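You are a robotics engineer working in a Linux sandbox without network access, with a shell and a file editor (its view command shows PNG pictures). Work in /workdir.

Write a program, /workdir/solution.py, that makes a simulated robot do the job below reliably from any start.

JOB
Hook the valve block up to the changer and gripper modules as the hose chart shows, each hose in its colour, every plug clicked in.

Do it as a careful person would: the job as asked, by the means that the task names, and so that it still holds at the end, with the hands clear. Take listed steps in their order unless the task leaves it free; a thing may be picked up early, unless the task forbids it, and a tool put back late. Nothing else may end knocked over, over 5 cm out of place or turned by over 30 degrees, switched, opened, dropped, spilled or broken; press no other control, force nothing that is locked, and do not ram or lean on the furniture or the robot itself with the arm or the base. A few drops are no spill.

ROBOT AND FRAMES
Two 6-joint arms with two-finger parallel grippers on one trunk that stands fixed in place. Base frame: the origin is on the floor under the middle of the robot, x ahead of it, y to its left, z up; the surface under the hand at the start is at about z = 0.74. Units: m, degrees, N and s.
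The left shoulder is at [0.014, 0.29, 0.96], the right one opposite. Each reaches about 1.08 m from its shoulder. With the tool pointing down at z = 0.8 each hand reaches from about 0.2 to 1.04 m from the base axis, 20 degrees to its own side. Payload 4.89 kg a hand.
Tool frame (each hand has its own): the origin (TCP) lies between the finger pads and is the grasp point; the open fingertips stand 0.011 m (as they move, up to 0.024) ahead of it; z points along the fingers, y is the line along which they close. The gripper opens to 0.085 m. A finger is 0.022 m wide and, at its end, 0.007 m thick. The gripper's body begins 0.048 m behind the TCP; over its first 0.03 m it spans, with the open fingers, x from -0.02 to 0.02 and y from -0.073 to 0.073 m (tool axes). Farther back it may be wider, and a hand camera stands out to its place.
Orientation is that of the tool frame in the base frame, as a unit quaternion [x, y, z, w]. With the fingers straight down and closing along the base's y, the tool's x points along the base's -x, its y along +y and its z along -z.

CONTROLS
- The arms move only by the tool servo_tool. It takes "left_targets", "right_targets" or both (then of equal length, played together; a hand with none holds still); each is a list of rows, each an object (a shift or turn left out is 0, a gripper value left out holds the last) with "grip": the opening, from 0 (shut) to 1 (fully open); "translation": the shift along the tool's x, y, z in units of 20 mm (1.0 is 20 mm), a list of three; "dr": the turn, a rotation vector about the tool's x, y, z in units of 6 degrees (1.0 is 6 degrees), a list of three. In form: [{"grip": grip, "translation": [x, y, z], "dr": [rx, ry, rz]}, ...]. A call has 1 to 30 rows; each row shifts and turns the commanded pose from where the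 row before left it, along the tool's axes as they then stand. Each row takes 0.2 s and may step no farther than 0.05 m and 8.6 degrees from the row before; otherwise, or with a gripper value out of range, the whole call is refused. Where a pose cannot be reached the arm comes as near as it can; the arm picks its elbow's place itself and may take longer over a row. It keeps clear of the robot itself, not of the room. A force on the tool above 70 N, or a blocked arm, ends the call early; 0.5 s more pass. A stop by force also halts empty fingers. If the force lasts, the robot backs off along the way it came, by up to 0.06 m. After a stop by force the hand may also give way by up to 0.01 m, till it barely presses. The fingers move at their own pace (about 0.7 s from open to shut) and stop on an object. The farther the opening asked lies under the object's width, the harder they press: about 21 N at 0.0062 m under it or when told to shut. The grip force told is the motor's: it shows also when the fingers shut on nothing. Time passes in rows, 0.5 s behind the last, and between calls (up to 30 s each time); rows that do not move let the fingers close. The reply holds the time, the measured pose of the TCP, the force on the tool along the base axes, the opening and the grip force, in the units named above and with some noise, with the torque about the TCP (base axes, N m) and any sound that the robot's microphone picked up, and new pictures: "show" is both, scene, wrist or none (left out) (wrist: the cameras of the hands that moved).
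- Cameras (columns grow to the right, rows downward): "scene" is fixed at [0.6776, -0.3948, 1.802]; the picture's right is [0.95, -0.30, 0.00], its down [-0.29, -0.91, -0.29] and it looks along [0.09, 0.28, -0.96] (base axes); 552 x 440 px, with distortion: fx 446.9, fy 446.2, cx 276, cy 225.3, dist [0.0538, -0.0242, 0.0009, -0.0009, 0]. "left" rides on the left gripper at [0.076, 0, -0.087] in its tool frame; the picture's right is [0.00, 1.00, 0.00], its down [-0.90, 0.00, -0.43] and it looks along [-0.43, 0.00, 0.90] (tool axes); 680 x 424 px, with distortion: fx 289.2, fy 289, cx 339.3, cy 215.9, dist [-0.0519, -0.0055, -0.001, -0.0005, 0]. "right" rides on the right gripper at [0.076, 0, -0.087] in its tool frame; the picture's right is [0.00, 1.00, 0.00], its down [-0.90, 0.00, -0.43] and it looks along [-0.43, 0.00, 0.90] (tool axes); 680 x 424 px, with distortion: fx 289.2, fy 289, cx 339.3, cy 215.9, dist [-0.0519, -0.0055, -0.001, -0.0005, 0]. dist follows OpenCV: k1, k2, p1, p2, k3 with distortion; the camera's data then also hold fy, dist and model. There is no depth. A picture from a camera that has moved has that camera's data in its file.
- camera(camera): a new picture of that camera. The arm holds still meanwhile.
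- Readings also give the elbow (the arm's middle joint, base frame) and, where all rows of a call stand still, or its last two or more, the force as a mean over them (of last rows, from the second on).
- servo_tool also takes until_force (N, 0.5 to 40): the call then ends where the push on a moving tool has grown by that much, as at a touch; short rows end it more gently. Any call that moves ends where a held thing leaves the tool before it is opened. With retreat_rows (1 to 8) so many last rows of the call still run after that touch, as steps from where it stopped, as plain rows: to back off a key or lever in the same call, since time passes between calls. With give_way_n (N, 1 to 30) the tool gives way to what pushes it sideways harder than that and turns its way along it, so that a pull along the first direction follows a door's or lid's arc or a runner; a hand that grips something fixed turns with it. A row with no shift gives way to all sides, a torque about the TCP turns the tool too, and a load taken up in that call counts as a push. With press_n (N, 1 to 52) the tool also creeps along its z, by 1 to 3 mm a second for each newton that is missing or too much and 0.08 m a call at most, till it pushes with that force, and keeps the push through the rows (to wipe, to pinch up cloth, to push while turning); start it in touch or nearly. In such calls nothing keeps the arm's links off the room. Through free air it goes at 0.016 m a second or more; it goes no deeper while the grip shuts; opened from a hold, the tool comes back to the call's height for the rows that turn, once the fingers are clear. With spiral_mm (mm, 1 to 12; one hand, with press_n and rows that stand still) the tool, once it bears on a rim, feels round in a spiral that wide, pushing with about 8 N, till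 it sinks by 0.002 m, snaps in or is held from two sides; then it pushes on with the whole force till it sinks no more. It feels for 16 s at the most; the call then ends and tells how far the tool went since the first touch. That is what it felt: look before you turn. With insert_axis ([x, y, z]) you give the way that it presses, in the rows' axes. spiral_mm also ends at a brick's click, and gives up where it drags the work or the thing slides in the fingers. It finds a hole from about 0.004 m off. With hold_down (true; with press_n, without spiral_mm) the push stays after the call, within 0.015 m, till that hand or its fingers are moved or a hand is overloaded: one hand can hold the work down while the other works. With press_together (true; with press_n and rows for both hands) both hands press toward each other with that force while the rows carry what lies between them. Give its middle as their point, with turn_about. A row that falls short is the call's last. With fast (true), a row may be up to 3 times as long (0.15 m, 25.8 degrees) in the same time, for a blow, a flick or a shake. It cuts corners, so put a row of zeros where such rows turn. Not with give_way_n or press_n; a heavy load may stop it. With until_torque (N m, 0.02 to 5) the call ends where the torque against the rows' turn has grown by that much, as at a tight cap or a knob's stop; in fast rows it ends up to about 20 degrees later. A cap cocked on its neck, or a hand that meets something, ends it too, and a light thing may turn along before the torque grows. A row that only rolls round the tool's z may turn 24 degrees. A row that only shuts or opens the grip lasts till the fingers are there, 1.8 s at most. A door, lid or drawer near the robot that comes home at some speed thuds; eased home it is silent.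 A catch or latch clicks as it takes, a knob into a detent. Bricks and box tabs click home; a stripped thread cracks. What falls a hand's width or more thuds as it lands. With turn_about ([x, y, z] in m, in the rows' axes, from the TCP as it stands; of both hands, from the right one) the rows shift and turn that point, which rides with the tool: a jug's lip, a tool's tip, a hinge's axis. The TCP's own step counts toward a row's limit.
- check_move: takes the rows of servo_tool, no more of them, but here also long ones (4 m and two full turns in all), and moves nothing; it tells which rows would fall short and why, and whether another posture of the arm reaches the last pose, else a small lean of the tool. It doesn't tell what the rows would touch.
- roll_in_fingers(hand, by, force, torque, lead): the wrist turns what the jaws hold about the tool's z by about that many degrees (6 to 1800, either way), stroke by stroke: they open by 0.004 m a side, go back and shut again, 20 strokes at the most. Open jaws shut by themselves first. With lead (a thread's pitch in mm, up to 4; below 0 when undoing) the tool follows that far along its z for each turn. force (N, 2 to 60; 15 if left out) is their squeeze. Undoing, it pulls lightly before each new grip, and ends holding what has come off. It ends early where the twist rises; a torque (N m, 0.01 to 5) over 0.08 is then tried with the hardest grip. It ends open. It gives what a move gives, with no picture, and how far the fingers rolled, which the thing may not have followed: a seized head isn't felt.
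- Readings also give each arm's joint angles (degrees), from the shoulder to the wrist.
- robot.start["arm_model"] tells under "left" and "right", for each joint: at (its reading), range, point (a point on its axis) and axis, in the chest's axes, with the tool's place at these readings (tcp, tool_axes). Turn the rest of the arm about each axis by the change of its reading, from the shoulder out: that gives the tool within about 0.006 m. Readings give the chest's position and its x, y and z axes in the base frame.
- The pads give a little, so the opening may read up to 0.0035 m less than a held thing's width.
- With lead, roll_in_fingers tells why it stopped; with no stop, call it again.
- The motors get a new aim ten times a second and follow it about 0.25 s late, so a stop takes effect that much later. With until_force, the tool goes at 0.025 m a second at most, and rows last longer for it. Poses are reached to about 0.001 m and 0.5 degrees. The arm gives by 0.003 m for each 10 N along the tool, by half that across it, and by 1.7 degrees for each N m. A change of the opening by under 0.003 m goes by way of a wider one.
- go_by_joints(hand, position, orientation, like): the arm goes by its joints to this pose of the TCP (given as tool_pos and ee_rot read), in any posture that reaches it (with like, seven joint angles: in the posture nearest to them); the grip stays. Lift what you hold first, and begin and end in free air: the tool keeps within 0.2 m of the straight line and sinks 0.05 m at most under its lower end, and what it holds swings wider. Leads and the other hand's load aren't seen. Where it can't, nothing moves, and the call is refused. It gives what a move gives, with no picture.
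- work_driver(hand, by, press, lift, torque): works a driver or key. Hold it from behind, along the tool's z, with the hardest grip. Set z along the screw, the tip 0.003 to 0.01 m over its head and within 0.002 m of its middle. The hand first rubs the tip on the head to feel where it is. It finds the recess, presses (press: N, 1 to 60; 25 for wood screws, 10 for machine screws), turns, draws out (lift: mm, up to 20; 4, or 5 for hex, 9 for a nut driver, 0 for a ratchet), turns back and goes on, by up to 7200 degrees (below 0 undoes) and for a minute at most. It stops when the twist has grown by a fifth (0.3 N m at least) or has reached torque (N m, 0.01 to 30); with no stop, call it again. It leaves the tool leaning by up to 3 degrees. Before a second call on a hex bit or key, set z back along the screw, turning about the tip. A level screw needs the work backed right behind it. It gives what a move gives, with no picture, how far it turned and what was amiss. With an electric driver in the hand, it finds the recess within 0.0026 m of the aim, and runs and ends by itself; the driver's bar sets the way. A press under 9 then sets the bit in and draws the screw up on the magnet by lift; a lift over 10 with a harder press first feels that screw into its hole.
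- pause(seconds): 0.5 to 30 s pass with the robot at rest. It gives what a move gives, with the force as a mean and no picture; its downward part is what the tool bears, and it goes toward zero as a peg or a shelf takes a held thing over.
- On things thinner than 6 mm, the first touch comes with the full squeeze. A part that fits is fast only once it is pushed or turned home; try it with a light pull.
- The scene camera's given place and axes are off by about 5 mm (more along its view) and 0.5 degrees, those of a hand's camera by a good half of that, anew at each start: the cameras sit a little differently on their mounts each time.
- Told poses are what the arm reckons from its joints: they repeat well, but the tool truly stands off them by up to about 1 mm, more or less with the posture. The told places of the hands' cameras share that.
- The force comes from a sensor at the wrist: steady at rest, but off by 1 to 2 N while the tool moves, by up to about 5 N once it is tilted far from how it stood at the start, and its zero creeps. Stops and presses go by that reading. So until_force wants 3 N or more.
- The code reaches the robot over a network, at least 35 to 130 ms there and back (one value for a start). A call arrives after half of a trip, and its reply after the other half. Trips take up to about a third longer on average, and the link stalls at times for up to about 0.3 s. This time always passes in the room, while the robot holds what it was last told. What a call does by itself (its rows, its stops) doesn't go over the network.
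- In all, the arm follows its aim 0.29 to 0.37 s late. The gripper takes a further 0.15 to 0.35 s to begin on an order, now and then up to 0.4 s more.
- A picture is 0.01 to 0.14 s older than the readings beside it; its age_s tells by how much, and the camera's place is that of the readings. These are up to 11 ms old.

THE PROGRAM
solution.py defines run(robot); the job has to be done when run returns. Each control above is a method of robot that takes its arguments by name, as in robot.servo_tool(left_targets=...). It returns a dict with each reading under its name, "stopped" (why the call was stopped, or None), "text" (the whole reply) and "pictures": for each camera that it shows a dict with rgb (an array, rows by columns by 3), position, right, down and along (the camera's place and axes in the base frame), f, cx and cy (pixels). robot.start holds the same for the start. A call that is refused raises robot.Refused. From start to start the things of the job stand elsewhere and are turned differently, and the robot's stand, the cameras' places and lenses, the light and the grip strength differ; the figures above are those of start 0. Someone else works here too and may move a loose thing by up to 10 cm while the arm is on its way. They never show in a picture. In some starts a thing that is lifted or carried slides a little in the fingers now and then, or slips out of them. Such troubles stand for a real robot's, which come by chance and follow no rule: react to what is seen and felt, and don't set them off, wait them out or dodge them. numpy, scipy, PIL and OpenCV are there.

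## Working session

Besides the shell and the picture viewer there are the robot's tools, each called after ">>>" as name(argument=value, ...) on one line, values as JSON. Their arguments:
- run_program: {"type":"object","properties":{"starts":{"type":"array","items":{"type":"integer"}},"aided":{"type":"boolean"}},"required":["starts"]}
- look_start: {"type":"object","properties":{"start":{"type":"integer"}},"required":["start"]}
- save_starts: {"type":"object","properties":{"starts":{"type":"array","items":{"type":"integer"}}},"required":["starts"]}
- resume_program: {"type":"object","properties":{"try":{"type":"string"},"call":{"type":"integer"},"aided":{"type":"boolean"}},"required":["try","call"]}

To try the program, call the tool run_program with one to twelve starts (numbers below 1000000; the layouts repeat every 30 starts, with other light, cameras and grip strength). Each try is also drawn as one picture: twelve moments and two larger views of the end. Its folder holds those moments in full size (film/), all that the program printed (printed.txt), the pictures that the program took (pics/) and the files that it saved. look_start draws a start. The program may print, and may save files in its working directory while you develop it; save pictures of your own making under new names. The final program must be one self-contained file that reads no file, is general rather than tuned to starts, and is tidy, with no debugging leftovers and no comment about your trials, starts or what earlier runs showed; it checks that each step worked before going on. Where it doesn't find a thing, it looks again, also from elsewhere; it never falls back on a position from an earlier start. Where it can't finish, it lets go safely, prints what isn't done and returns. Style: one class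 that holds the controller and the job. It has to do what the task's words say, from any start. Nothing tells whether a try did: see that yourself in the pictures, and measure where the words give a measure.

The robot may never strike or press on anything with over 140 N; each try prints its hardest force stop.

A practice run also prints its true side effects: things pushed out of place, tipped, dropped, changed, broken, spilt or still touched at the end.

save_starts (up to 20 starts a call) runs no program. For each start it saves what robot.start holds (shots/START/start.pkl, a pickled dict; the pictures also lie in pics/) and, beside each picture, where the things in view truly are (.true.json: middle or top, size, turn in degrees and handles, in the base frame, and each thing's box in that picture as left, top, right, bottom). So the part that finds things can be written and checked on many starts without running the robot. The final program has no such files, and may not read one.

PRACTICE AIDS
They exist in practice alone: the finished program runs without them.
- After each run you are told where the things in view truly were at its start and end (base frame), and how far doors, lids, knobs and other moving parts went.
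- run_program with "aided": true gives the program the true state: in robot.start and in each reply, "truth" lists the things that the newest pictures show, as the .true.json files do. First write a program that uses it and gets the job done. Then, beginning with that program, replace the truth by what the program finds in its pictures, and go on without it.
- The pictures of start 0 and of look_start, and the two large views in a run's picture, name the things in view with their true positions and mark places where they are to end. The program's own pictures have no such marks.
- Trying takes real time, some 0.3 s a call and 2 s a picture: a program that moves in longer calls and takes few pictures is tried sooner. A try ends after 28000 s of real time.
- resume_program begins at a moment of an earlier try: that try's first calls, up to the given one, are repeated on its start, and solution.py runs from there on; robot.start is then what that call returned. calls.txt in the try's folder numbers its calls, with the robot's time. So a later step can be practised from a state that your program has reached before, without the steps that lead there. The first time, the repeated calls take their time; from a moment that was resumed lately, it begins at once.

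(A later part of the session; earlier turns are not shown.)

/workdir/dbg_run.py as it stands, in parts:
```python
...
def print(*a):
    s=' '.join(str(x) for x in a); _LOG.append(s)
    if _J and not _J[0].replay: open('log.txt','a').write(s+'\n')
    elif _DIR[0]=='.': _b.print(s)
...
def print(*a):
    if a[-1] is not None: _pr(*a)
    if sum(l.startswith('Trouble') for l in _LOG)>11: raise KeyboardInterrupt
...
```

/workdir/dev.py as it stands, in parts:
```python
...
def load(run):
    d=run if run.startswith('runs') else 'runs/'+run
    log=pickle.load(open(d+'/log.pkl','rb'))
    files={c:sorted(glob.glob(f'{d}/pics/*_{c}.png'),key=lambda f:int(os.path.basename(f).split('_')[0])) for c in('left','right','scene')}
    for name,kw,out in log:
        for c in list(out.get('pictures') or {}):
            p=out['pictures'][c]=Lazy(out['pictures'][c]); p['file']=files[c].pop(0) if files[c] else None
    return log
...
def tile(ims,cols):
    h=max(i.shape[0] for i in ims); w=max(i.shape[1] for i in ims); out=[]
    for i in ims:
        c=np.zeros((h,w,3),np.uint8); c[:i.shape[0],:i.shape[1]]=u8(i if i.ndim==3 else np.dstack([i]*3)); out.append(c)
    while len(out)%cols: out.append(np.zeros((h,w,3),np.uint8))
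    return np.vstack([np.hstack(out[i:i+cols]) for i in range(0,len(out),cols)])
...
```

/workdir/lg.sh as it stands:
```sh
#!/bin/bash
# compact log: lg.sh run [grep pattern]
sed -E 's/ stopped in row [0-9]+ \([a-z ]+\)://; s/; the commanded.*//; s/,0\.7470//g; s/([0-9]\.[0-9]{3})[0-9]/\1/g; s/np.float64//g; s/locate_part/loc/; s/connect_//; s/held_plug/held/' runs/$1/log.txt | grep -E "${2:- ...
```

```bash
cd /workdir; bash lg.sh 013_start41 | cut -c1-420; cat sv.py pick.py
```

```text
 | read_chart BbArDyCbFrEyJbGrHy | survey scene(18,222222222,c18.0)
[22] first left R(0.849,0.223 y7 s0.87) A -1 | loc R(0.849,0.223,0.746 y8 p-0 s0.88) | take short 0.000 op 0.014 F [-0.1 -0.9  0.2] | held [0.000,0.0,0.000] tilt 20 was 20 | push 0.007  | push 0.010 snap | survey scene(14,222,c23.4)
[43] second left R(0.682,0.170 y-79 s0.86) 2 from A | loc R(0.683,0.170,0.747 y-76 p6 s0.80) | take short 0.000 op 0.014 F [ 0.6 -1.4  1.2] | held [0.000,-0.0,0.000] tilt 20 was 20 | push 0.007  | push 0.009 snap | survey scene(16,22222222,c17.9)
[59] first left B(0.769,-0.062 y-17 s0.88) B -1 | loc B(0.768,-0.062,0.747 y-17 p1 s0.88) | take short 0.000 op 0.014 F [ 0.3 -0.5  0.7] | held [-0.000,-0.0,-0.000] tilt 20 was 20 | push 0.009  | push 0.010 snap | survey scene(13,22,c17.5)
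[80] second left B(0.672,0.123 y115 s0.51) 1 from B | loc B(0.675,0.124,0.765 y111 p35 s0.56) | take short 0.000 op 0.013 F [2.1 1.3 0.1] | held [-0.004,0.0,-0.003] tilt 3 was 3 | push 0.013  | push 0.014  | push 0.014  | push 0.015  | push 0.014  | push 0.014  | push 0.013  | push 0.014  | held [0.001,0.0,0.001] tilt 10 was 3 | push 0.012  | push 0.015  | push 0.014  | push 0.014  | push 0.015  | push 0.015  | push 
Trouble: the plug would not click in. | survey scene(11,22,c13.2)
[123] draw_out H[B(0.918,0.394,0.744 y0 s0.00),B(0.872,0.286 y55 s0.87) c13] | loc B(0.812,0.280,0.765 y-29 p-4 s0.00)
Trouble: the hose is not where it was seen. | survey scene(11,22,c23.9)
[127] draw_out H[B(0.918,0.399,0.744 y0 s0.00),B(0.897,0.337 y84 s0.88) c24] | loc B(0.854,0.299,0.743 y-3 p2 s0.92) | take short 0.000 op 0.003 F [ 1.2 -0.6  0.3] | survey scene(11,22,c16.3)
[148] second left B(0.779,0.279 y46 s0.88) 1 from B | loc B(0.783,0.294,0.782 y29 p-8 s0.25)
Trouble: the plug is not where it was seen. | survey scene(11,22,c22.3)
[152] second left B(0.851,0.332 y72 s0.89) 1 from B | loc B(0.854,0.338,0.747 y74 p-1 s0.88) | take short 0.000 op 0.014 F [ 1.1  1.3 -0.1] | held [-0.000,0.0,-0.000] tilt 28 was 28 | push 0.008  | push 0.009 snap
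Trouble: a hand ended off its aim. | survey scene(15,12222222,c6.1)
[169] first left R(0.790,0.196 y23 s0.89) 8 1 | loc R(0.791,0.195,0.746 y23 p-1 s0.90) | take short 0.001 op 0.014 F [ 0.7 -0.2  0.1] | held [0.000,-0.0,0.000] tilt 20 was 20 | push 0.007  | push 0.010 snap | survey scene(13,22,c20.4)
[190] second right R(0.672,0.243 y82 s0.89) G from 8 | loc R(0.673,0.243,0.746 y82 p-3 s0.89)
Trouble: the fingers missed it. | survey scene(12,12,c7.0)
[203] second right R(0.672,0.242 y81 s0.89) G from 8 | loc R(0.672,0.243,0.747 y83 p-0 s0.89)
Trouble: the fingers missed it. | survey scene(13,22,c15.4)
[216] draw_out H[R(0.919,0.001,0.744 y0 s0.00),R(0.671,0.243 y84 s0.90) c15] | loc R(0.665,0.182,0.744 y85 p4 s0.94) | take short 0.000 op 0.003 F [ 1.1 -0.4  0.5] | survey scene(13,22,c5.1)
[237] second right R(0.758,-0.105 y-119 s0.90) G from 8 | loc R(0.759,-0.104,0.747 y-116 p-9 s0.84)
Trouble: the fingers missed it. | survey scene(11,22,c16.0)
[249] second right R(0.758,-0.104 y-119 s0.91) G from 8 | loc R(0.759,-0.104,0.749 y-115 p-4 s0.81)
Trouble: the fingers missed it. | survey scene(10,22,c16.1)
[260] draw_out H[R(0.919,0.020,0.744 y0 s0.00),R(0.758,-0.104 y-119 s0.93) c16] | loc R(0.699,0.033,0.742 y146 p3 s0.87) | take short 0.000 op 0.003 F [ 1.3 -0.5  2.8] | survey scene(11,122,c8.4)
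[283] draw_out H[R(0.919,0.020,0.744 y0 s0.00),R(0.876,-0.076 y-70 s0.90) c10] | loc R(0.843,-0.020,0.750 y-37 p-7 s0.92) | take short 0.000 op 0.003 F [ 1.2 -0.7  0.6] | survey scene(11,22,c18.9)
[305] draw_out H[R(0.919,0.011,0.744 y0 s0.00),R(0.762,-0.090 y-134 s0.88) c19] | loc R(0.754,0.030,0.746 y-35 p17 s0.85) | take short 0.000 op 0.003 F [ 0.9 -0.8  0.3] | survey scene(10,22,c14.3)
[327] draw_out H[R(0.919,0.018,0.744 y0 s0.00),R(0.741,-0.088 y-135 s0.83) c14] | loc R(0.751,-0.008,0.756 y-41 p-2 s0.91) | take short 0.000 op 0.003 F [ 1.2 -0.7 -0.5] | survey scene(11,122,c5.6)
[350] second right R(0.753,-0.137 y-113 s0.68) G from 8 | loc R(0.754,-0.137,0.750 y-104 p-14 s0.77)
Trouble: the fingers missed it. | survey scene(13,122,c8.0)
[361] second right R(0.753,-0.137 y-110 s0.69) G from 8 | loc R(0.754,-0.136,0.751 y-104 p-13 s0.76)
Trouble: the fingers missed it. | survey scene(12,122,c5.1)
[372] second right R(0.753,-0.137 y-111 s0.70) G from 8 | loc R(0.754,-0.137,0.750 y-104 p-14 s0.75)
Trouble: the fingers missed it. | survey scene(11,122,c3.5)
[383] second right R(0.753,-0.137 y-113 s0.67) G from 8 | loc R(0.754,-0.136,0.751 y-106 p-14 s0.77)
Trouble: the fingers missed it.
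# python sv.py run first last [cols scale trace]
import sys,glob,cv2,numpy as np,pickle,os
from dev import tile
run,a,b=sys.argv[1],int(sys.argv[2]),int(sys.argv[3]); cols=int(sys.argv[4]) if len(sys.argv)>4 else 3; sc=float(sys.argv[5]) if len(sys.argv)>5 else 0.5
ims=[]
for f in sorted(glob.glob(f'runs/{run}/sv_*.jpg')):
    n=int(f[-7:-4])
    if a<=n<=b:
        im=cv2.imread(f)
        if len(sys.argv)>6:
            for c,course,ends in pickle.load(open(f[:-3]+'pkl','rb')):
                cv2.polylines(im,[np.int32(course+2)],False,(255,255,255),1)
                for e in ends: cv2.circle(im,np.int32(e).tolist(),12,(0,255,0),1)
        im=cv2.resize(im[:420,40:1112],None,fx=sc,fy=sc,interpolation=cv2.INTER_AREA); cv2.putText(im,str(n),(5,20),0,0.6,(0,255,0),2); ims.append(im)
cv2.imwrite('tmp/a.png',tile(ims,cols))
# python pick.py cols scale run:n,n,n ...   (t suffix: with traces)
import sys,cv2,numpy as np,pickle,glob
from dev import tile
cols,sc=int(sys.argv[1]),float(sys.argv[2]); ims=[]
for a in sys.argv[3:]:
    run,ns=a.split(':'); run=glob.glob(f'runs/*{run}')[-1]
    for n in ns.split(','):
        t=n.endswith('t'); n=int(n.rstrip('t'))
        f=max((f for f in glob.glob(f'{run}/sv_*.jpg') if int(f[-7:-4])<=n)); im=cv2.imread(f)
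        if t:
            for c,course,ends in pickle.load(open(f[:-3]+'pkl','rb')):
                cv2.polylines(im,[np.int32(course+2)],False,(255,255,255),1)
                for e in ends: cv2.circle(im,np.int32(e).tolist(),12,(0,255,0),1)
        im=cv2.resize(im[30:448,150:1000],None,fx=sc,fy=sc,interpolation=cv2.INTER_AREA); cv2.putText(im,run[-2:]+':'+f[-7:-4],(5,20),0,0.6,(0,255,0),2); ims.append(im)
cv2.imwrite('tmp/a.png',tile(ims,cols))
```

```bash
cd /workdir; cat > tmp/dump.py <<'E'
import pickle,sys,numpy as np
from scipy.spatial.transform import Rotation
L=pickle.load(open(f'runs/{sys.argv[1]}/log.pkl','rb'))
for i in range(int(sys.argv[2]),int(sys.argv[3])+1):
    n,kw,o=L[i]
    hs=[h for h in ('left','right') if f'{h}_targets' in kw]
    for h in hs:
        t=Rotation.from_quat(o[f'{h}_ee_rot'])*Rotation.from_quat([0,1,0,0]).inv(); y,p,r=t.as_euler('ZYX',degrees=True)
        print(i,h[0],len(kw[f'{h}_targets']),'g',kw[f'{h}_targets'][0].get('grip') and round(kw[f'{h}_targets'][0].get('grip'),2),kw.get('until_force',''),o[f'{h}_tool_pos'],'%.0f %.0f %.0f'%(y,-p,r),'F',o[f'{h}_force'],'op',o[f'{h}_opening'],o[f'{h}_finger_force'],(o['stopped'] or '')[:60],o.get('heard') or '')
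E
python tmp/dump.py 013_start41 160 168; echo; python tmp/dump.py 013_start41 191 200; echo;  python tmp/dump.py 013_start41 238 246; ls runs/013_start41/pics | sed -n 1,200p | tr '\n' ' '
```

```text
160 l 12 g None 5 [0.8457, 0.2543, 0.866] 0 28 -0 F [0.2, 0.3, -0.6] op 0.0141 41.7  
161 l 3 g None  [0.8567, 0.2548, 0.8279] 0 28 -0 F [0.6, -0.5, 0.1] op 0.0141 40.8  
162 l 3 g None  [0.8602, 0.255, 0.7996] 0 28 -0 F [0.6, -0.7, -0.7] op 0.0141 40.6  
163 l 19 g None 12 [0.8755, 0.2548, 0.7995] 0 28 0 F [4.7, -1.0, -0.8] op 0.0141 41.4 stopped in row 13 (left hand): the force on the tool changed 
164 l 9 g None 18 [0.8772, 0.2549, 0.7996] -0 28 0 F [0.0, -0.1, -1.1] op 0.0141 41.2 stopped in row 8 (left hand): the force on the tool changed  snap
165 l 1 g 0.27  [0.878, 0.2556, 0.8003] -0 28 0 F [0.6, 0.2, 0.3] op 0.0237 0.1  
166 l 3 g None  [0.8359, 0.2551, 0.879] -0 28 0 F [1.1, 0.1, 0.0] op 0.0237 0.1  
167 l 14 g 1  [0.7745, 0.3482, 1.0341] 0 14 -0 F [0.5, -0.8, -0.3] op 0.0847 0.0  
167 r 14 g 1  [0.7835, -0.0676, 1.2172] -6 16 21 F [0.0, -1.0, -1.0] op 0.0 0.1  
168 l 6 g 1  [0.7754, 0.3847, 1.0341] 0 14 -0 F [0.7, -0.3, 0.2] op 0.0847 0.0  
168 r 6 g 1  [0.7749, -0.115, 1.0341] -0 14 0 F [-0.2, -0.4, -0.1] op 0.0 0.0  

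191 l 13 g None  [0.4605, 0.6008, 1.0487] 0 0 -0 F [1.2, -0.9, 0.1] op 0.0847 0.1  
192 r 21 g 0  [0.566, 0.2683, 0.8693] 82 10 -0 F [-0.1, -0.4, -0.1] op 0.0 0.0  
193 r 4 g 0  [0.6739, 0.2532, 0.8683] 82 10 -0 F [-0.1, 0.1, -0.1] op 0.0 0.1  
194 r 4 g 0  [0.6696, 0.2189, 0.7992] 82 20 0 F [-0.2, -0.4, -0.1] op 0.0 0.1  
195 r 5 g None 6 [0.67, 0.2248, 0.7836] 82 20 0 F [-0.1, -0.7, 0.2] op 0.0 0.2  
196 r 1 g 0.27  [0.6701, 0.2248, 0.7837] 82 20 0 F [-0.3, -0.4, -0.3] op 0.0 0.1  
197 r 6 g None 12 [0.671, 0.2305, 0.7671] 82 20 0 F [-0.2, -0.7, -0.1] op 0.0 0.0  
198 r 1 g 0.0  [0.671, 0.2304, 0.767] 82 20 0 F [0.0, -0.7, -0.3] op 0.0 0.1  
199 r 1 g 0.27  [0.671, 0.2304, 0.767] 82 20 0 F [0.0, -0.6, 0.1] op 0.0 0.0  
200 r 3 g None  [0.6666, 0.1998, 0.8514] 82 20 0 F [0.2, -0.5, -0.5] op 0.0 0.0  

238 l 13 g None  [0.4605, 0.6003, 1.0496] -0 0 -0 F [1.3, -1.3, 0.2] op 0.0851 0.0  
239 r 17 g 0  [0.8484, -0.1697, 0.8675] -119 10 0 F [-0.1, 0.3, 0.6] op 0.0 0.0  
240 r 4 g 0  [0.7533, -0.1152, 0.8681] -119 10 -0 F [0.1, 0.3, 0.2] op 0.0 0.1  
241 r 3 g 0  [0.7661, -0.0905, 0.8032] -116 11 -0 F [0.3, 0.5, 0.5] op 0.0 0.2  
242 r 5 g None 6 [0.7639, -0.093, 0.7871] -116 11 0 F [0.4, 0.5, 0.9] op 0.0 0.1  
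243 r 1 g 0.27  [0.764, -0.093, 0.7872] -116 11 0 F [0.2, 0.6, 0.7] op 0.0 0.0  
244 r 6 g None 12 [0.7631, -0.0957, 0.77] -116 11 0 F [0.2, 0.7, 0.7] op 0.0 0.1  
245 r 1 g 0.0  [0.7631, -0.0957, 0.7701] -116 11 0 F [0.1, 0.4, 0.6] op 0.0 0.0  
246 r 1 g 0.27  [0.7631, -0.0957, 0.7701] -116 11 0 F [0.1, 0.5, 0.8] op 0.0 0.1  
000_left.json 000_left.png 000_right.json 000_right.png 000_scene.json 000_scene.png 002_left.json 002_left.png 004_left.json 004_left.png 005_left.json 005_left.png 006_left.json 006_left.png 008_left.json 008_left.png 009_left.json 009_left.png 010_left.json 010_left.png 012_left.json 012_left.png 015_right.json 015_right.png 016_right.json 016_right.png 018_right.json 018_right.png 019_right.json 019_right.png 020_right.json 020_right.png 022_right.json 022_right.png 025_left.json 025_left.png 026_left.json 026_left.png 028_left.json 028_left.png 029_left.json 029_left.png 029_right.json 029_right.png 031_left.json 031_left.png 031_right.json 031_right.png 034_left.json 034_left.png 035_left.json 035_left.png 051_left.json 051_left.png 058_left.json 058_left.png 060_left.json 060_left.png 061_left.json 061_left.png 062_left.json 062_left.png 072_left.json 072_left.png 079_left.json 079_left.png 079_right.json 079_right.png 080_left.json 080_left.png 080_right.json 080_right.png 083_left.json 083_left.png 084_left.json 084_left.png 098_left.json 098_left.png 105_left.json 105_left.png 106_left.json 106_left.png 107_left.json 107_left.png 108_left.json 108_left.png 117_left.json 117_left.png 133_left.json 133_left.png 154_left.json 154_left.png 155_left.json 155_left.png 157_left.json 157_left.png 158_left.json 158_left.png 159_left.json 159_left.png 160_left.json 160_left.png 161_left.json 161_left.png 162_left.json 162_left.png 182_left.json 182_left.png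 183_left.json 183_left.png 184_left.json 184_left.png 185_left.json 185_left.png 186_left.json 186_left.png 187_left.json 187_left.png 189_left.json 189_left.png 190_left.json 190_left.png 197_left.json 197_left.png 204_left.json 204_left.png 204_right.json 204_right.png 205_left.json 205_left.png 205_right.json 205_right.png 206_left.json 206_left.png 206_right.json 206_right.png 209_left.json 209_left.png 210_left.json 210_left.png 222_left.json 222_left.png 228_left.json 228_left.png 230_left.json 230_left.png 232_right.json 232_right.png 233_right.json 233_right.png 243_left.json 243_left.png 244_left.json 244_left.png 246_right.json 246_right.png 247_right.json 247_right.png 257_left.json 257_left.png 258_left.json 258_left.png 260_left.json 260_left.png 261_left.json 261_left.png 280_left.json 280_left.png 281_left.json 281_left.png 283_right.json 283_right.png 284_right.json 284_right.png 293_right.json 293_right.png 294_right.json 294_right.png 295_right.json 295_right.png 296_right.json 296_right.png 305_right.json 305_right.png 306_right.json 306_right.png 308_left.json 308_left.png 309_left.json 309_left.png 329_right.json 329_right.png 331_right.json 331_right.png 333_left.json 333_left.png 334_left.json 334_left.png 353_left.json 353_left.png 
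```

```bash
cd /workdir; python tmp/dump.py 013_start41 1 166 | grep ' r ' | tail -8; python - <<'E'
import pickle
L=pickle.load(open('runs/013_start41/log.pkl','rb'))
last=None
for i in range(55,172):
    o=L[i][2]; cur=(tuple(round(x,2) for x in o['right_tool_pos']),round(o['right_opening'],2))
    if cur!=last: print(i,o['clock'],o['right_tool_pos'],o['right_opening'],o['right_joint angles'],o['right_force'])
    last=cur
print(L[167][2]['text']); print(L[196][2]['text'])
E
grep -nE "^(16[5-9]) " runs/013_start41/calls.txt | cut -c1-300; cat runs/013_start41/printed.txt | tail -20 | cut -c1-400
```

```text
16 r 5 g 1  [0.8819, -0.1564, 0.8812] 0 33 -0 F [0.4, -0.1, -0.5] op 0.0851 0.1  
17 r 15 g None  [0.461, -0.6011, 1.05] 0 0 0 F [-0.5, 0.2, 0.2] op 0.0851 0.1  
21 r 14 g 1  [0.7765, -0.1533, 1.0326] 0 14 -0 F [0.4, -0.3, 0.0] op 0.0851 0.1  
22 r 5 g 1  [0.7264, -0.1522, 0.9927] 0 -18 -0 F [-0.1, 0.6, 0.0] op 0.0851 0.0  
23 r 12 g None  [0.4593, -0.5999, 1.0501] 0 -0 0 F [0.2, -0.1, 0.2] op 0.0851 0.0  
58 r 14 g 1  [0.7746, -0.1514, 1.0312] -0 14 -0 F [0.1, -0.6, 0.0] op 0.0851 0.1  
59 r 5 g 1  [0.7257, -0.1531, 0.9926] 0 -18 0 F [-0.3, 0.8, 0.4] op 0.0851 0.0  
60 r 12 g None  [0.4595, -0.5993, 1.0505] 0 -0 0 F [-0.1, -0.2, 0.1] op 0.0851 0.0  
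55 161.6 [0.4592, -0.5998, 1.0502] 0.0851 [-41.9, -8.7, 0.0, 111.7, 102.9, 90.3, -42.0] [0.2, 0.1, 0.6]
58 167.7 [0.7746, -0.1514, 1.0312] 0.0851 [11.5, 30.7, 0.0, 71.4, 115.4, 93.2, 11.3] [0.1, -0.6, 0.0]
59 169.4 [0.7257, -0.1531, 0.9926] 0.0851 [10.1, 42.7, 0.0, 50.1, 75.2, 87.0, 9.3] [-0.3, 0.8, 0.4]
60 178.1 [0.4595, -0.5993, 1.0505] 0.0851 [-42.0, -8.6, 0.0, 111.5, 102.5, 90.1, -42.1] [-0.1, -0.2, 0.1]
105 308.0 [0.4543, -0.5875, 1.0651] 0.0 [-41.0, -11.1, 0.0, 112.6, 103.9, 89.9, -41.6] [-1.7, 7.0, 0.0]
106 308.9 [0.4652, -0.4845, 1.0607] 0.0 [-39.3, -11.6, 0.0, 111.9, 89.3, 72.5, -40.2] [0.1, -0.4, -0.7]
167 445.5 [0.7835, -0.0676, 1.2172] 0.0 [11.7, 30.5, 0.0, 49.1, 101.2, 74.7, 18.0] [0.0, -1.0, -1.0]
168 447.5 [0.7749, -0.115, 1.0341] 0.0 [14.2, 32.6, 0.0, 68.1, 114.2, 93.3, 14.0] [-0.2, -0.4, -0.1]
169 450.1 [0.7252, -0.1166, 0.993] 0.0 [12.7, 45.2, 0.0, 45.7, 73.3, 86.2, 12.1] [0.3, 0.5, 0.0]
170 457.7 [0.4592, -0.5996, 1.0507] 0.0 [-42.0, -8.9, 0.0, 111.8, 103.0, 90.0, -41.9] [0.1, 0.1, -0.4]
clock: 445.5
left_tool_pos: [0.7745, 0.3482, 1.0341]
left_ee_rot: [0.0, 0.992, -0.001, 0.124]
left_force: [0.5, -0.8, -0.3]
left_ft_torque: [0.12, 0.05, 0.02]
left_opening: 0.0847
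left_finger_force: 0.0
left_joint angles: [-5.5, 23.7, 0.0, 81.9, 119.7, 88.5, -5.4]
left_elbow: [0.23, 0.4299, 1.349]
right_tool_pos: [0.7835, -0.0676, 1.2172]
right_ee_rot: [0.028, 0.973, 0.175, 0.146]
right_force: [0.0, -1.0, -1.0]
right_ft_torque: [0.16, -0.04, 0.02]
right_opening: 0.0
right_finger_force: 0.1
right_joint angles: [11.7, 30.5, 0.0, 49.1, 101.2, 74.7, 18.0]
right_elbow: [0.2699, -0.3688, 1.3259]
left joints allow a turn about the tool's z of: [170.0, -180.0]
right joints allow a turn about the tool's z of: [150.0, -190.0]
chest position: [-0.0, 0.0001, 0.96]
chest axes: [[1.0, 0.0002, 0.0], [-0.0002, 1.0, 0.0001], [0.0, -0.0001, 1.0]]
clock: 539.6
left_tool_pos: [0.4608, 0.6008, 1.0485]
left_ee_rot: [0.0, 1.0, -0.001, 0.002]
left_force: [1.2, -0.9, 0.4]
left_mean force: [1.03, -1.2, 0.36]
left_ft_torque: [0.13, 0.18, 0.0]
left_opening: 0.0847
left_finger_force: 0.0
left_joint angles: [-42.1, -8.6, 0.0, 111.8, 103.3, 89.8, -42.2]
left_elbow: [0.0179, 0.3721, 1.3803]
right_tool_pos: [0.6701, 0.2248, 0.7837]
right_ee_rot: [-0.646, 0.743, 0.115, 0.131]
right_force: [-0.3, -0.4, -0.3]
right_mean force: [-0.22, -0.42, -0.19]
right_ft_torque: [0.06, -0.06, -0.02]
right_opening: 0.0
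right_finger_force: 0.1
right_joint angles: [33.8, 60.0, 0.0, 58.3, 131.9, 75.1, -46.3]
right_elbow: [0.3621, -0.209, 1.1729]
right joints allow a turn about the tool's z of: [220.0, -120.0]
chest position: [-0.0, 0.0001, 0.96]
chest axes: [[1.0, 0.0, 0.0], [0.0, 1.0, 0.0], [0.0, 0.0, 1.0]]
165:165 440.8 s servo_tool
166:166 442.1 s servo_tool
167:167 445.5 s servo_tool
168:168 447.5 s servo_tool
169:169 450.1 s servo_tool
5 seated; draws 7 | the plug would not click in. the hose is not where it was seen. the plug is not where it was seen. a hand ended off its aim. the fingers missed it. the fingers missed it. the fingers missed it. the fingers missed it. the fingers missed it. the fingers missed it. the fingers missed it. the fingers missed it.
```

View /workdir/runs/013_start41/film.png

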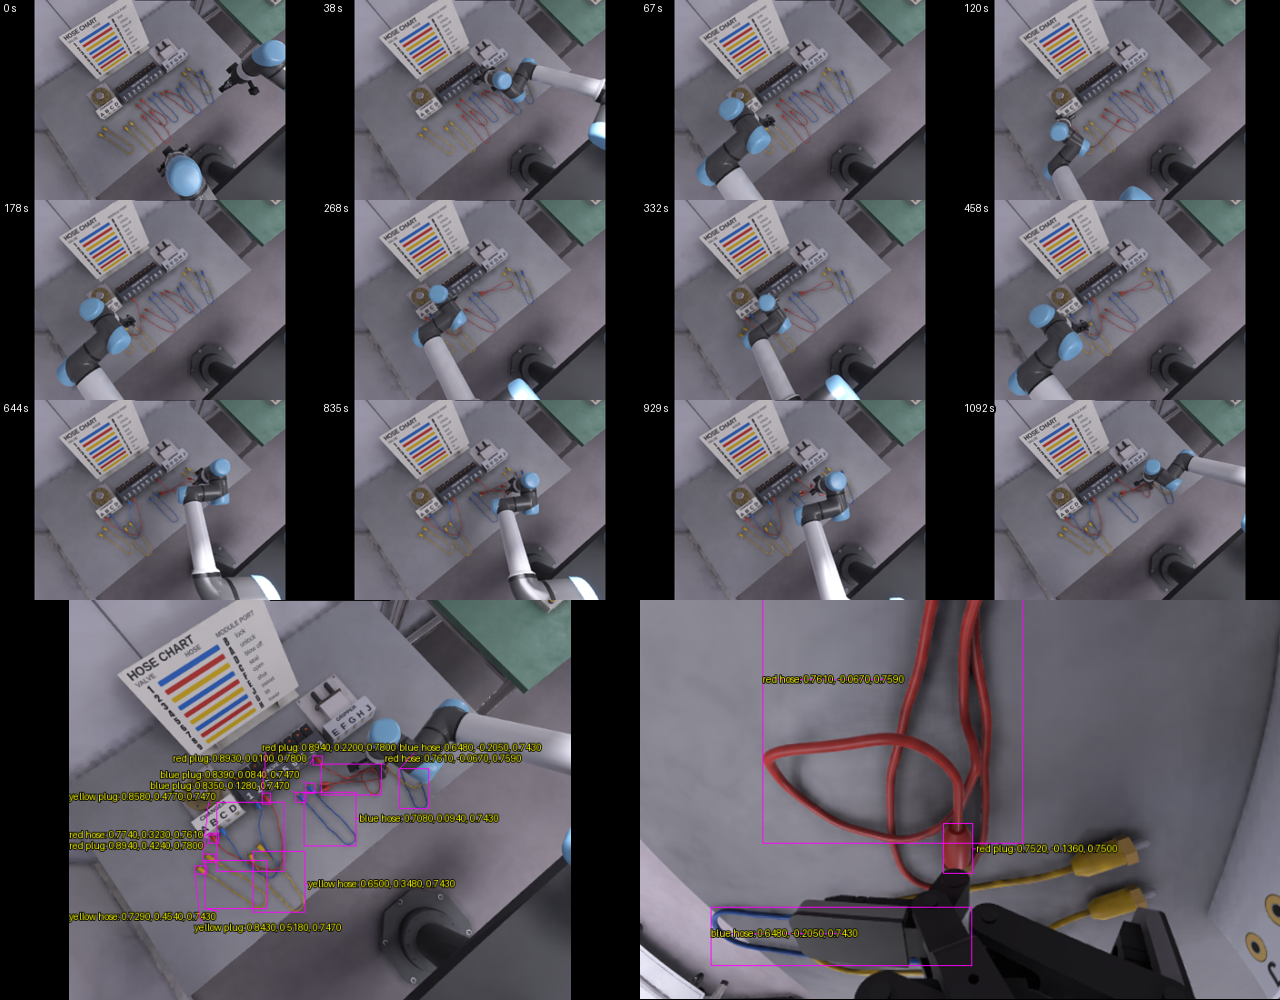

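```bash
cd /workdir; python tmp/dump.py 013_start41 80 123 | cut -c1-170; python - <<'E'
import pickle
L=pickle.load(open('runs/013_start41/log.pkl','rb'))
print(L[105][2]['text'])
E
python - <<'E'
import cv2,glob,numpy as np,os
fs=sorted(glob.glob('/workdir/runs/013_start41/pics/*.png'))
print([os.path.basename(f) for f in fs if 100<int(os.path.basename(f)[:3])<190])
E
```

```text
80 l 5 g 1  [0.7261, 0.2695, 0.9938] 0 -18 0 F [1.3, -0.1, 0.5] op 0.0851 0.1  
81 l 19 g 0  [0.7672, 0.1786, 0.8696] 115 10 -0 F [0.9, 0.6, 0.3] op 0.0 29.8  
82 l 4 g 0  [0.6673, 0.1325, 0.8692] 115 10 -0 F [0.8, -0.3, 0.2] op 0.0 29.8  
83 l 6 g 0  [0.6895, 0.0868, 0.8087] 111 38 0 F [1.6, 0.6, 0.3] op 0.0 30.5  
84 l 5 g None 6 [0.686, 0.097, 0.7948] 111 38 0 F [1.3, 1.0, 0.6] op 0.0 30.2  
85 l 1 g 0.27  [0.686, 0.097, 0.7948] 111 38 0 F [1.2, 1.0, 0.6] op 0.0229 0.0  
86 l 6 g None 12 [0.6819, 0.1067, 0.7809] 111 38 0 F [1.8, 1.2, 0.4] op 0.0229 0.0  
87 l 1 g 0.0  [0.6818, 0.1067, 0.7808] 111 38 0 F [2.1, 1.3, 0.1] op 0.0137 40.6  
88 l 21 g None 5 [0.8558, 0.2555, 0.8674] 0 3 -0 F [0.1, -1.0, 0.2] op 0.0141 40.7  
89 l 3 g None  [0.8666, 0.2549, 0.8309] -0 3 0 F [0.7, -0.4, 0.5] op 0.0141 40.8  
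90 l 3 g None  [0.8669, 0.2548, 0.7988] -0 3 0 F [-0.4, 0.1, 0.5] op 0.0141 41.2  
91 l 19 g None 12 [0.8874, 0.2539, 0.7958] -0 2 -0 F [-6.2, -1.4, -1.0] op 0.0141 40.5 stopped in row 19 (left hand): the force on the tool changed 
92 l 6 g None 18 [0.8879, 0.2546, 0.7958] -0 2 0 F [-5.0, -1.2, -1.2] op 0.0141 40.7 stopped in row 6 (left hand): the force on the tool changed  
93 l 2 g None  [0.8674, 0.2557, 0.804] 0 4 0 F [0.8, -0.8, 0.5] op 0.0141 41.0  
94 l 18 g None 12 [0.8879, 0.2554, 0.8033] -0 3 0 F [-6.8, 1.4, 0.4] op 0.0141 40.2 stopped in row 18 (left hand): the force on the tool changed 
95 l 5 g None 18 [0.8888, 0.256, 0.8031] 0 3 -0 F [-8.4, 0.7, 1.0] op 0.0141 40.8 stopped in row 5 (left hand): the force on the tool changed  
96 l 2 g None  [0.8685, 0.2554, 0.797] 0 4 -0 F [1.0, 0.3, -0.1] op 0.0141 40.8  
97 l 18 g None 12 [0.8877, 0.2552, 0.7964] 0 3 0 F [-5.1, 0.1, 1.6] op 0.0141 41.2 stopped in row 17 (left hand): the force on the tool changed 
98 l 5 g None 18 [0.8886, 0.255, 0.7964] -0 2 0 F [-6.8, 0.9, 1.2] op 0.0141 40.9 stopped in row 5 (left hand): the force on the tool changed  
99 l 2 g None  [0.8674, 0.2554, 0.7995] -0 4 -0 F [1.3, -0.8, 0.3] op 0.0141 40.8  
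100 l 18 g None 12 [0.8872, 0.2534, 0.799] 0 2 -0 F [-3.6, -2.5, 0.8] op 0.0137 40.9 stopped in row 18 (left hand): the force on the tool changed 
101 l 6 g None 18 [0.8886, 0.2537, 0.7985] -0 2 -0 F [-7.8, -2.7, 0.9] op 0.0137 40.5 stopped in row 6 (left hand): the force on the tool changed  
102 l 3 g None  [0.8646, 0.2568, 0.8005] 1 4 0 F [0.9, -0.6, 0.8] op 0.0137 41.3  
103 l 3 g None  [0.8623, 0.256, 0.8275] 0 3 0 F [0.4, -0.9, -0.1] op 0.0137 40.5  
104 l 3 g None  [0.8663, 0.2555, 0.7995] 0 10 0 F [0.3, -0.5, 0.3] op 0.0137 41.0  
105 l 18 g None 12 [0.8848, 0.2609, 0.8029] 0 10 0 F [-2.3, 3.5, 3.1] op 0.003 36.3 stopped in row 18 (left hand): the force on the tool changed 
106 l 8 g None 18 [0.8878, 0.2564, 0.7998] 0 10 -0 F [-0.9, -1.8, 2.3] op 0.003 36.7 stopped in row 2 (left hand): the force on the tool changed  
107 l 2 g None  [0.8658, 0.2543, 0.802] 0 10 -0 F [0.3, 0.1, -0.2] op 0.003 35.8  
108 l 19 g None 12 [0.8877, 0.254, 0.8037] 0 9 -0 F [-1.0, -0.5, 0.7] op 0.003 36.9 stopped in row 19 (left hand): the force on the tool changed 
109 l 5 g None 18 [0.8876, 0.2541, 0.8032] -0 10 0 F [-3.3, -1.0, 0.6] op 0.003 36.1 stopped in row 5 (left hand): the force on the tool changed  
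110 l 2 g None  [0.8681, 0.2551, 0.8026] 0 11 -0 F [3.2, -0.6, 8.9] op 0.0022 35.9  
111 l 19 g None 12 [0.8879, 0.2552, 0.7969] 0 10 -0 F [-1.0, -0.6, 0.3] op 0.003 36.4 stopped in row 19 (left hand): the force on the tool changed 
112 l 5 g None 18 [0.8881, 0.2551, 0.7968] -0 9 0 F [-1.7, -0.3, 2.4] op 0.003 36.4 stopped in row 5 (left hand): the force on the tool changed  
113 l 2 g None  [0.8674, 0.255, 0.8031] 0 11 -0 F [1.6, -0.8, 7.0] op 0.0022 36.1  
114 l 19 g None 12 [0.8877, 0.2553, 0.799] 0 10 -0 F [-1.4, 0.0, 0.8] op 0.003 36.1 stopped in row 18 (left hand): the force on the tool changed 
115 l 5 g None 18 [0.8878, 0.2552, 0.799] 0 10 0 F [-2.8, -0.2, 2.1] op 0.003 36.5 stopped in row 5 (left hand): the force on the tool changed  
116 l 3 g None  [0.8636, 0.255, 0.803] 0 10 0 F [1.3, -1.2, 6.3] op 0.0022 36.5  
117 l 3 g None 6 [0.8626, 0.2552, 0.8645] 0 10 0 F [0.7, -0.6, 0.1] op 0.003 36.5  
118 l 5 g None 6 [0.7563, 0.2554, 0.8644] 0 20 -0 F [0.6, -0.7, 0.1] op 0.003 36.4  
119 l 10 g None 6 [0.7568, 0.2558, 0.8003] 0 20 -0 F [0.9, -0.9, 1.5] op 0.003 36.5 stopped in row 9 (left hand): the force on the tool changed  
120 l 1 g 0.27  [0.7562, 0.2548, 0.8003] 0 20 -0 F [0.7, -0.7, 0.0] op 0.0229 0.2  
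121 l 3 g None  [0.725, 0.2557, 0.8843] 0 20 -0 F [0.7, -0.2, 0.7] op 0.0229 0.0  
122 l 6 g 1  [0.7753, 0.3581, 1.0345] 0 14 -0 F [1.1, -1.1, 0.1] op 0.0851 0.0  
123 l 5 g 1  [0.7255, 0.3584, 0.9941] 0 -18 0 F [0.8, -1.3, 0.1] op 0.0851 0.1  
clock: 308.0
left_tool_pos: [0.8848, 0.2609, 0.8029]
left_ee_rot: [-0.003, 0.996, 0.001, 0.086]
left_force: [-2.3, 3.5, 3.1]
left_ft_torque: [-0.27, -0.08, -0.08]
left_opening: 0.003
left_finger_force: 36.3
left_joint angles: [2.0, 55.0, 0.0, 62.8, 127.5, 90.6, 2.3]
left_elbow: [0.407, 0.401, 1.204]
right_tool_pos: [0.4543, -0.5875, 1.0651]
right_ee_rot: [-0.005, 1.0, -0.014, 0.019]
right_force: [-1.7, 7.0, 0.0]
right_ft_torque: [-0.54, -0.12, -0.01]
right_opening: 0.0
right_finger_force: 0.1
right_joint angles: [-41.0, -11.1, 0.0, 112.6, 103.9, 89.9, -41.6]
right_elbow: [0.0028, -0.361, 1.377]
left joints allow a turn about the tool's z of: [170.0, -170.0]
chest position: [-0.0044, 0.0012, 0.9599]
chest axes: [[1.0, 0.0, 0.0047], [0.0, 1.0, -0.001], [-0.0047, 0.001, 1.0]]
stopped in row 18 (left hand): the force on the tool changed by as much as was asked; the commanded pose now lies on the row's line, as far along as the tool got
['105_left.png', '106_left.png', '107_left.png', '108_left.png', '117_left.png', '133_left.png', '154_left.png', '155_left.png', '157_left.png', '158_left.png', '159_left.png', '160_left.png', '161_left.png', '162_left.png', '182_left.png', '183_left.png', '184_left.png', '185_left.png', '186_left.png', '187_left.png', '189_left.png']
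```

```bash
cd /workdir; python - <<'E'
import cv2,numpy as np
from dev import tile
ims=[]
for n in (107,108,117,133):
    im=cv2.imread(f'runs/013_start41/pics/{n}_left.png'); im=im[60:360,190:490]; im=cv2.resize(im,None,fx=2,fy=2,interpolation=cv2.INTER_CUBIC); cv2.putText(im,str(n),(5,20),0,0.7,(0,255,0),2); ims.append(im)
cv2.imwrite('tmp/a.png',tile(ims,2))
E
bash lg.sh 013_start41 | sed -n 5p | cut -c300-700
```

```text
.001,0.0,0.001] tilt 10 was 3 | push 0.012  | push 0.015  | push 0.014  | push 0.014  | push 0.015  | push 0.015  | push 0.015  | push 0.015 
```

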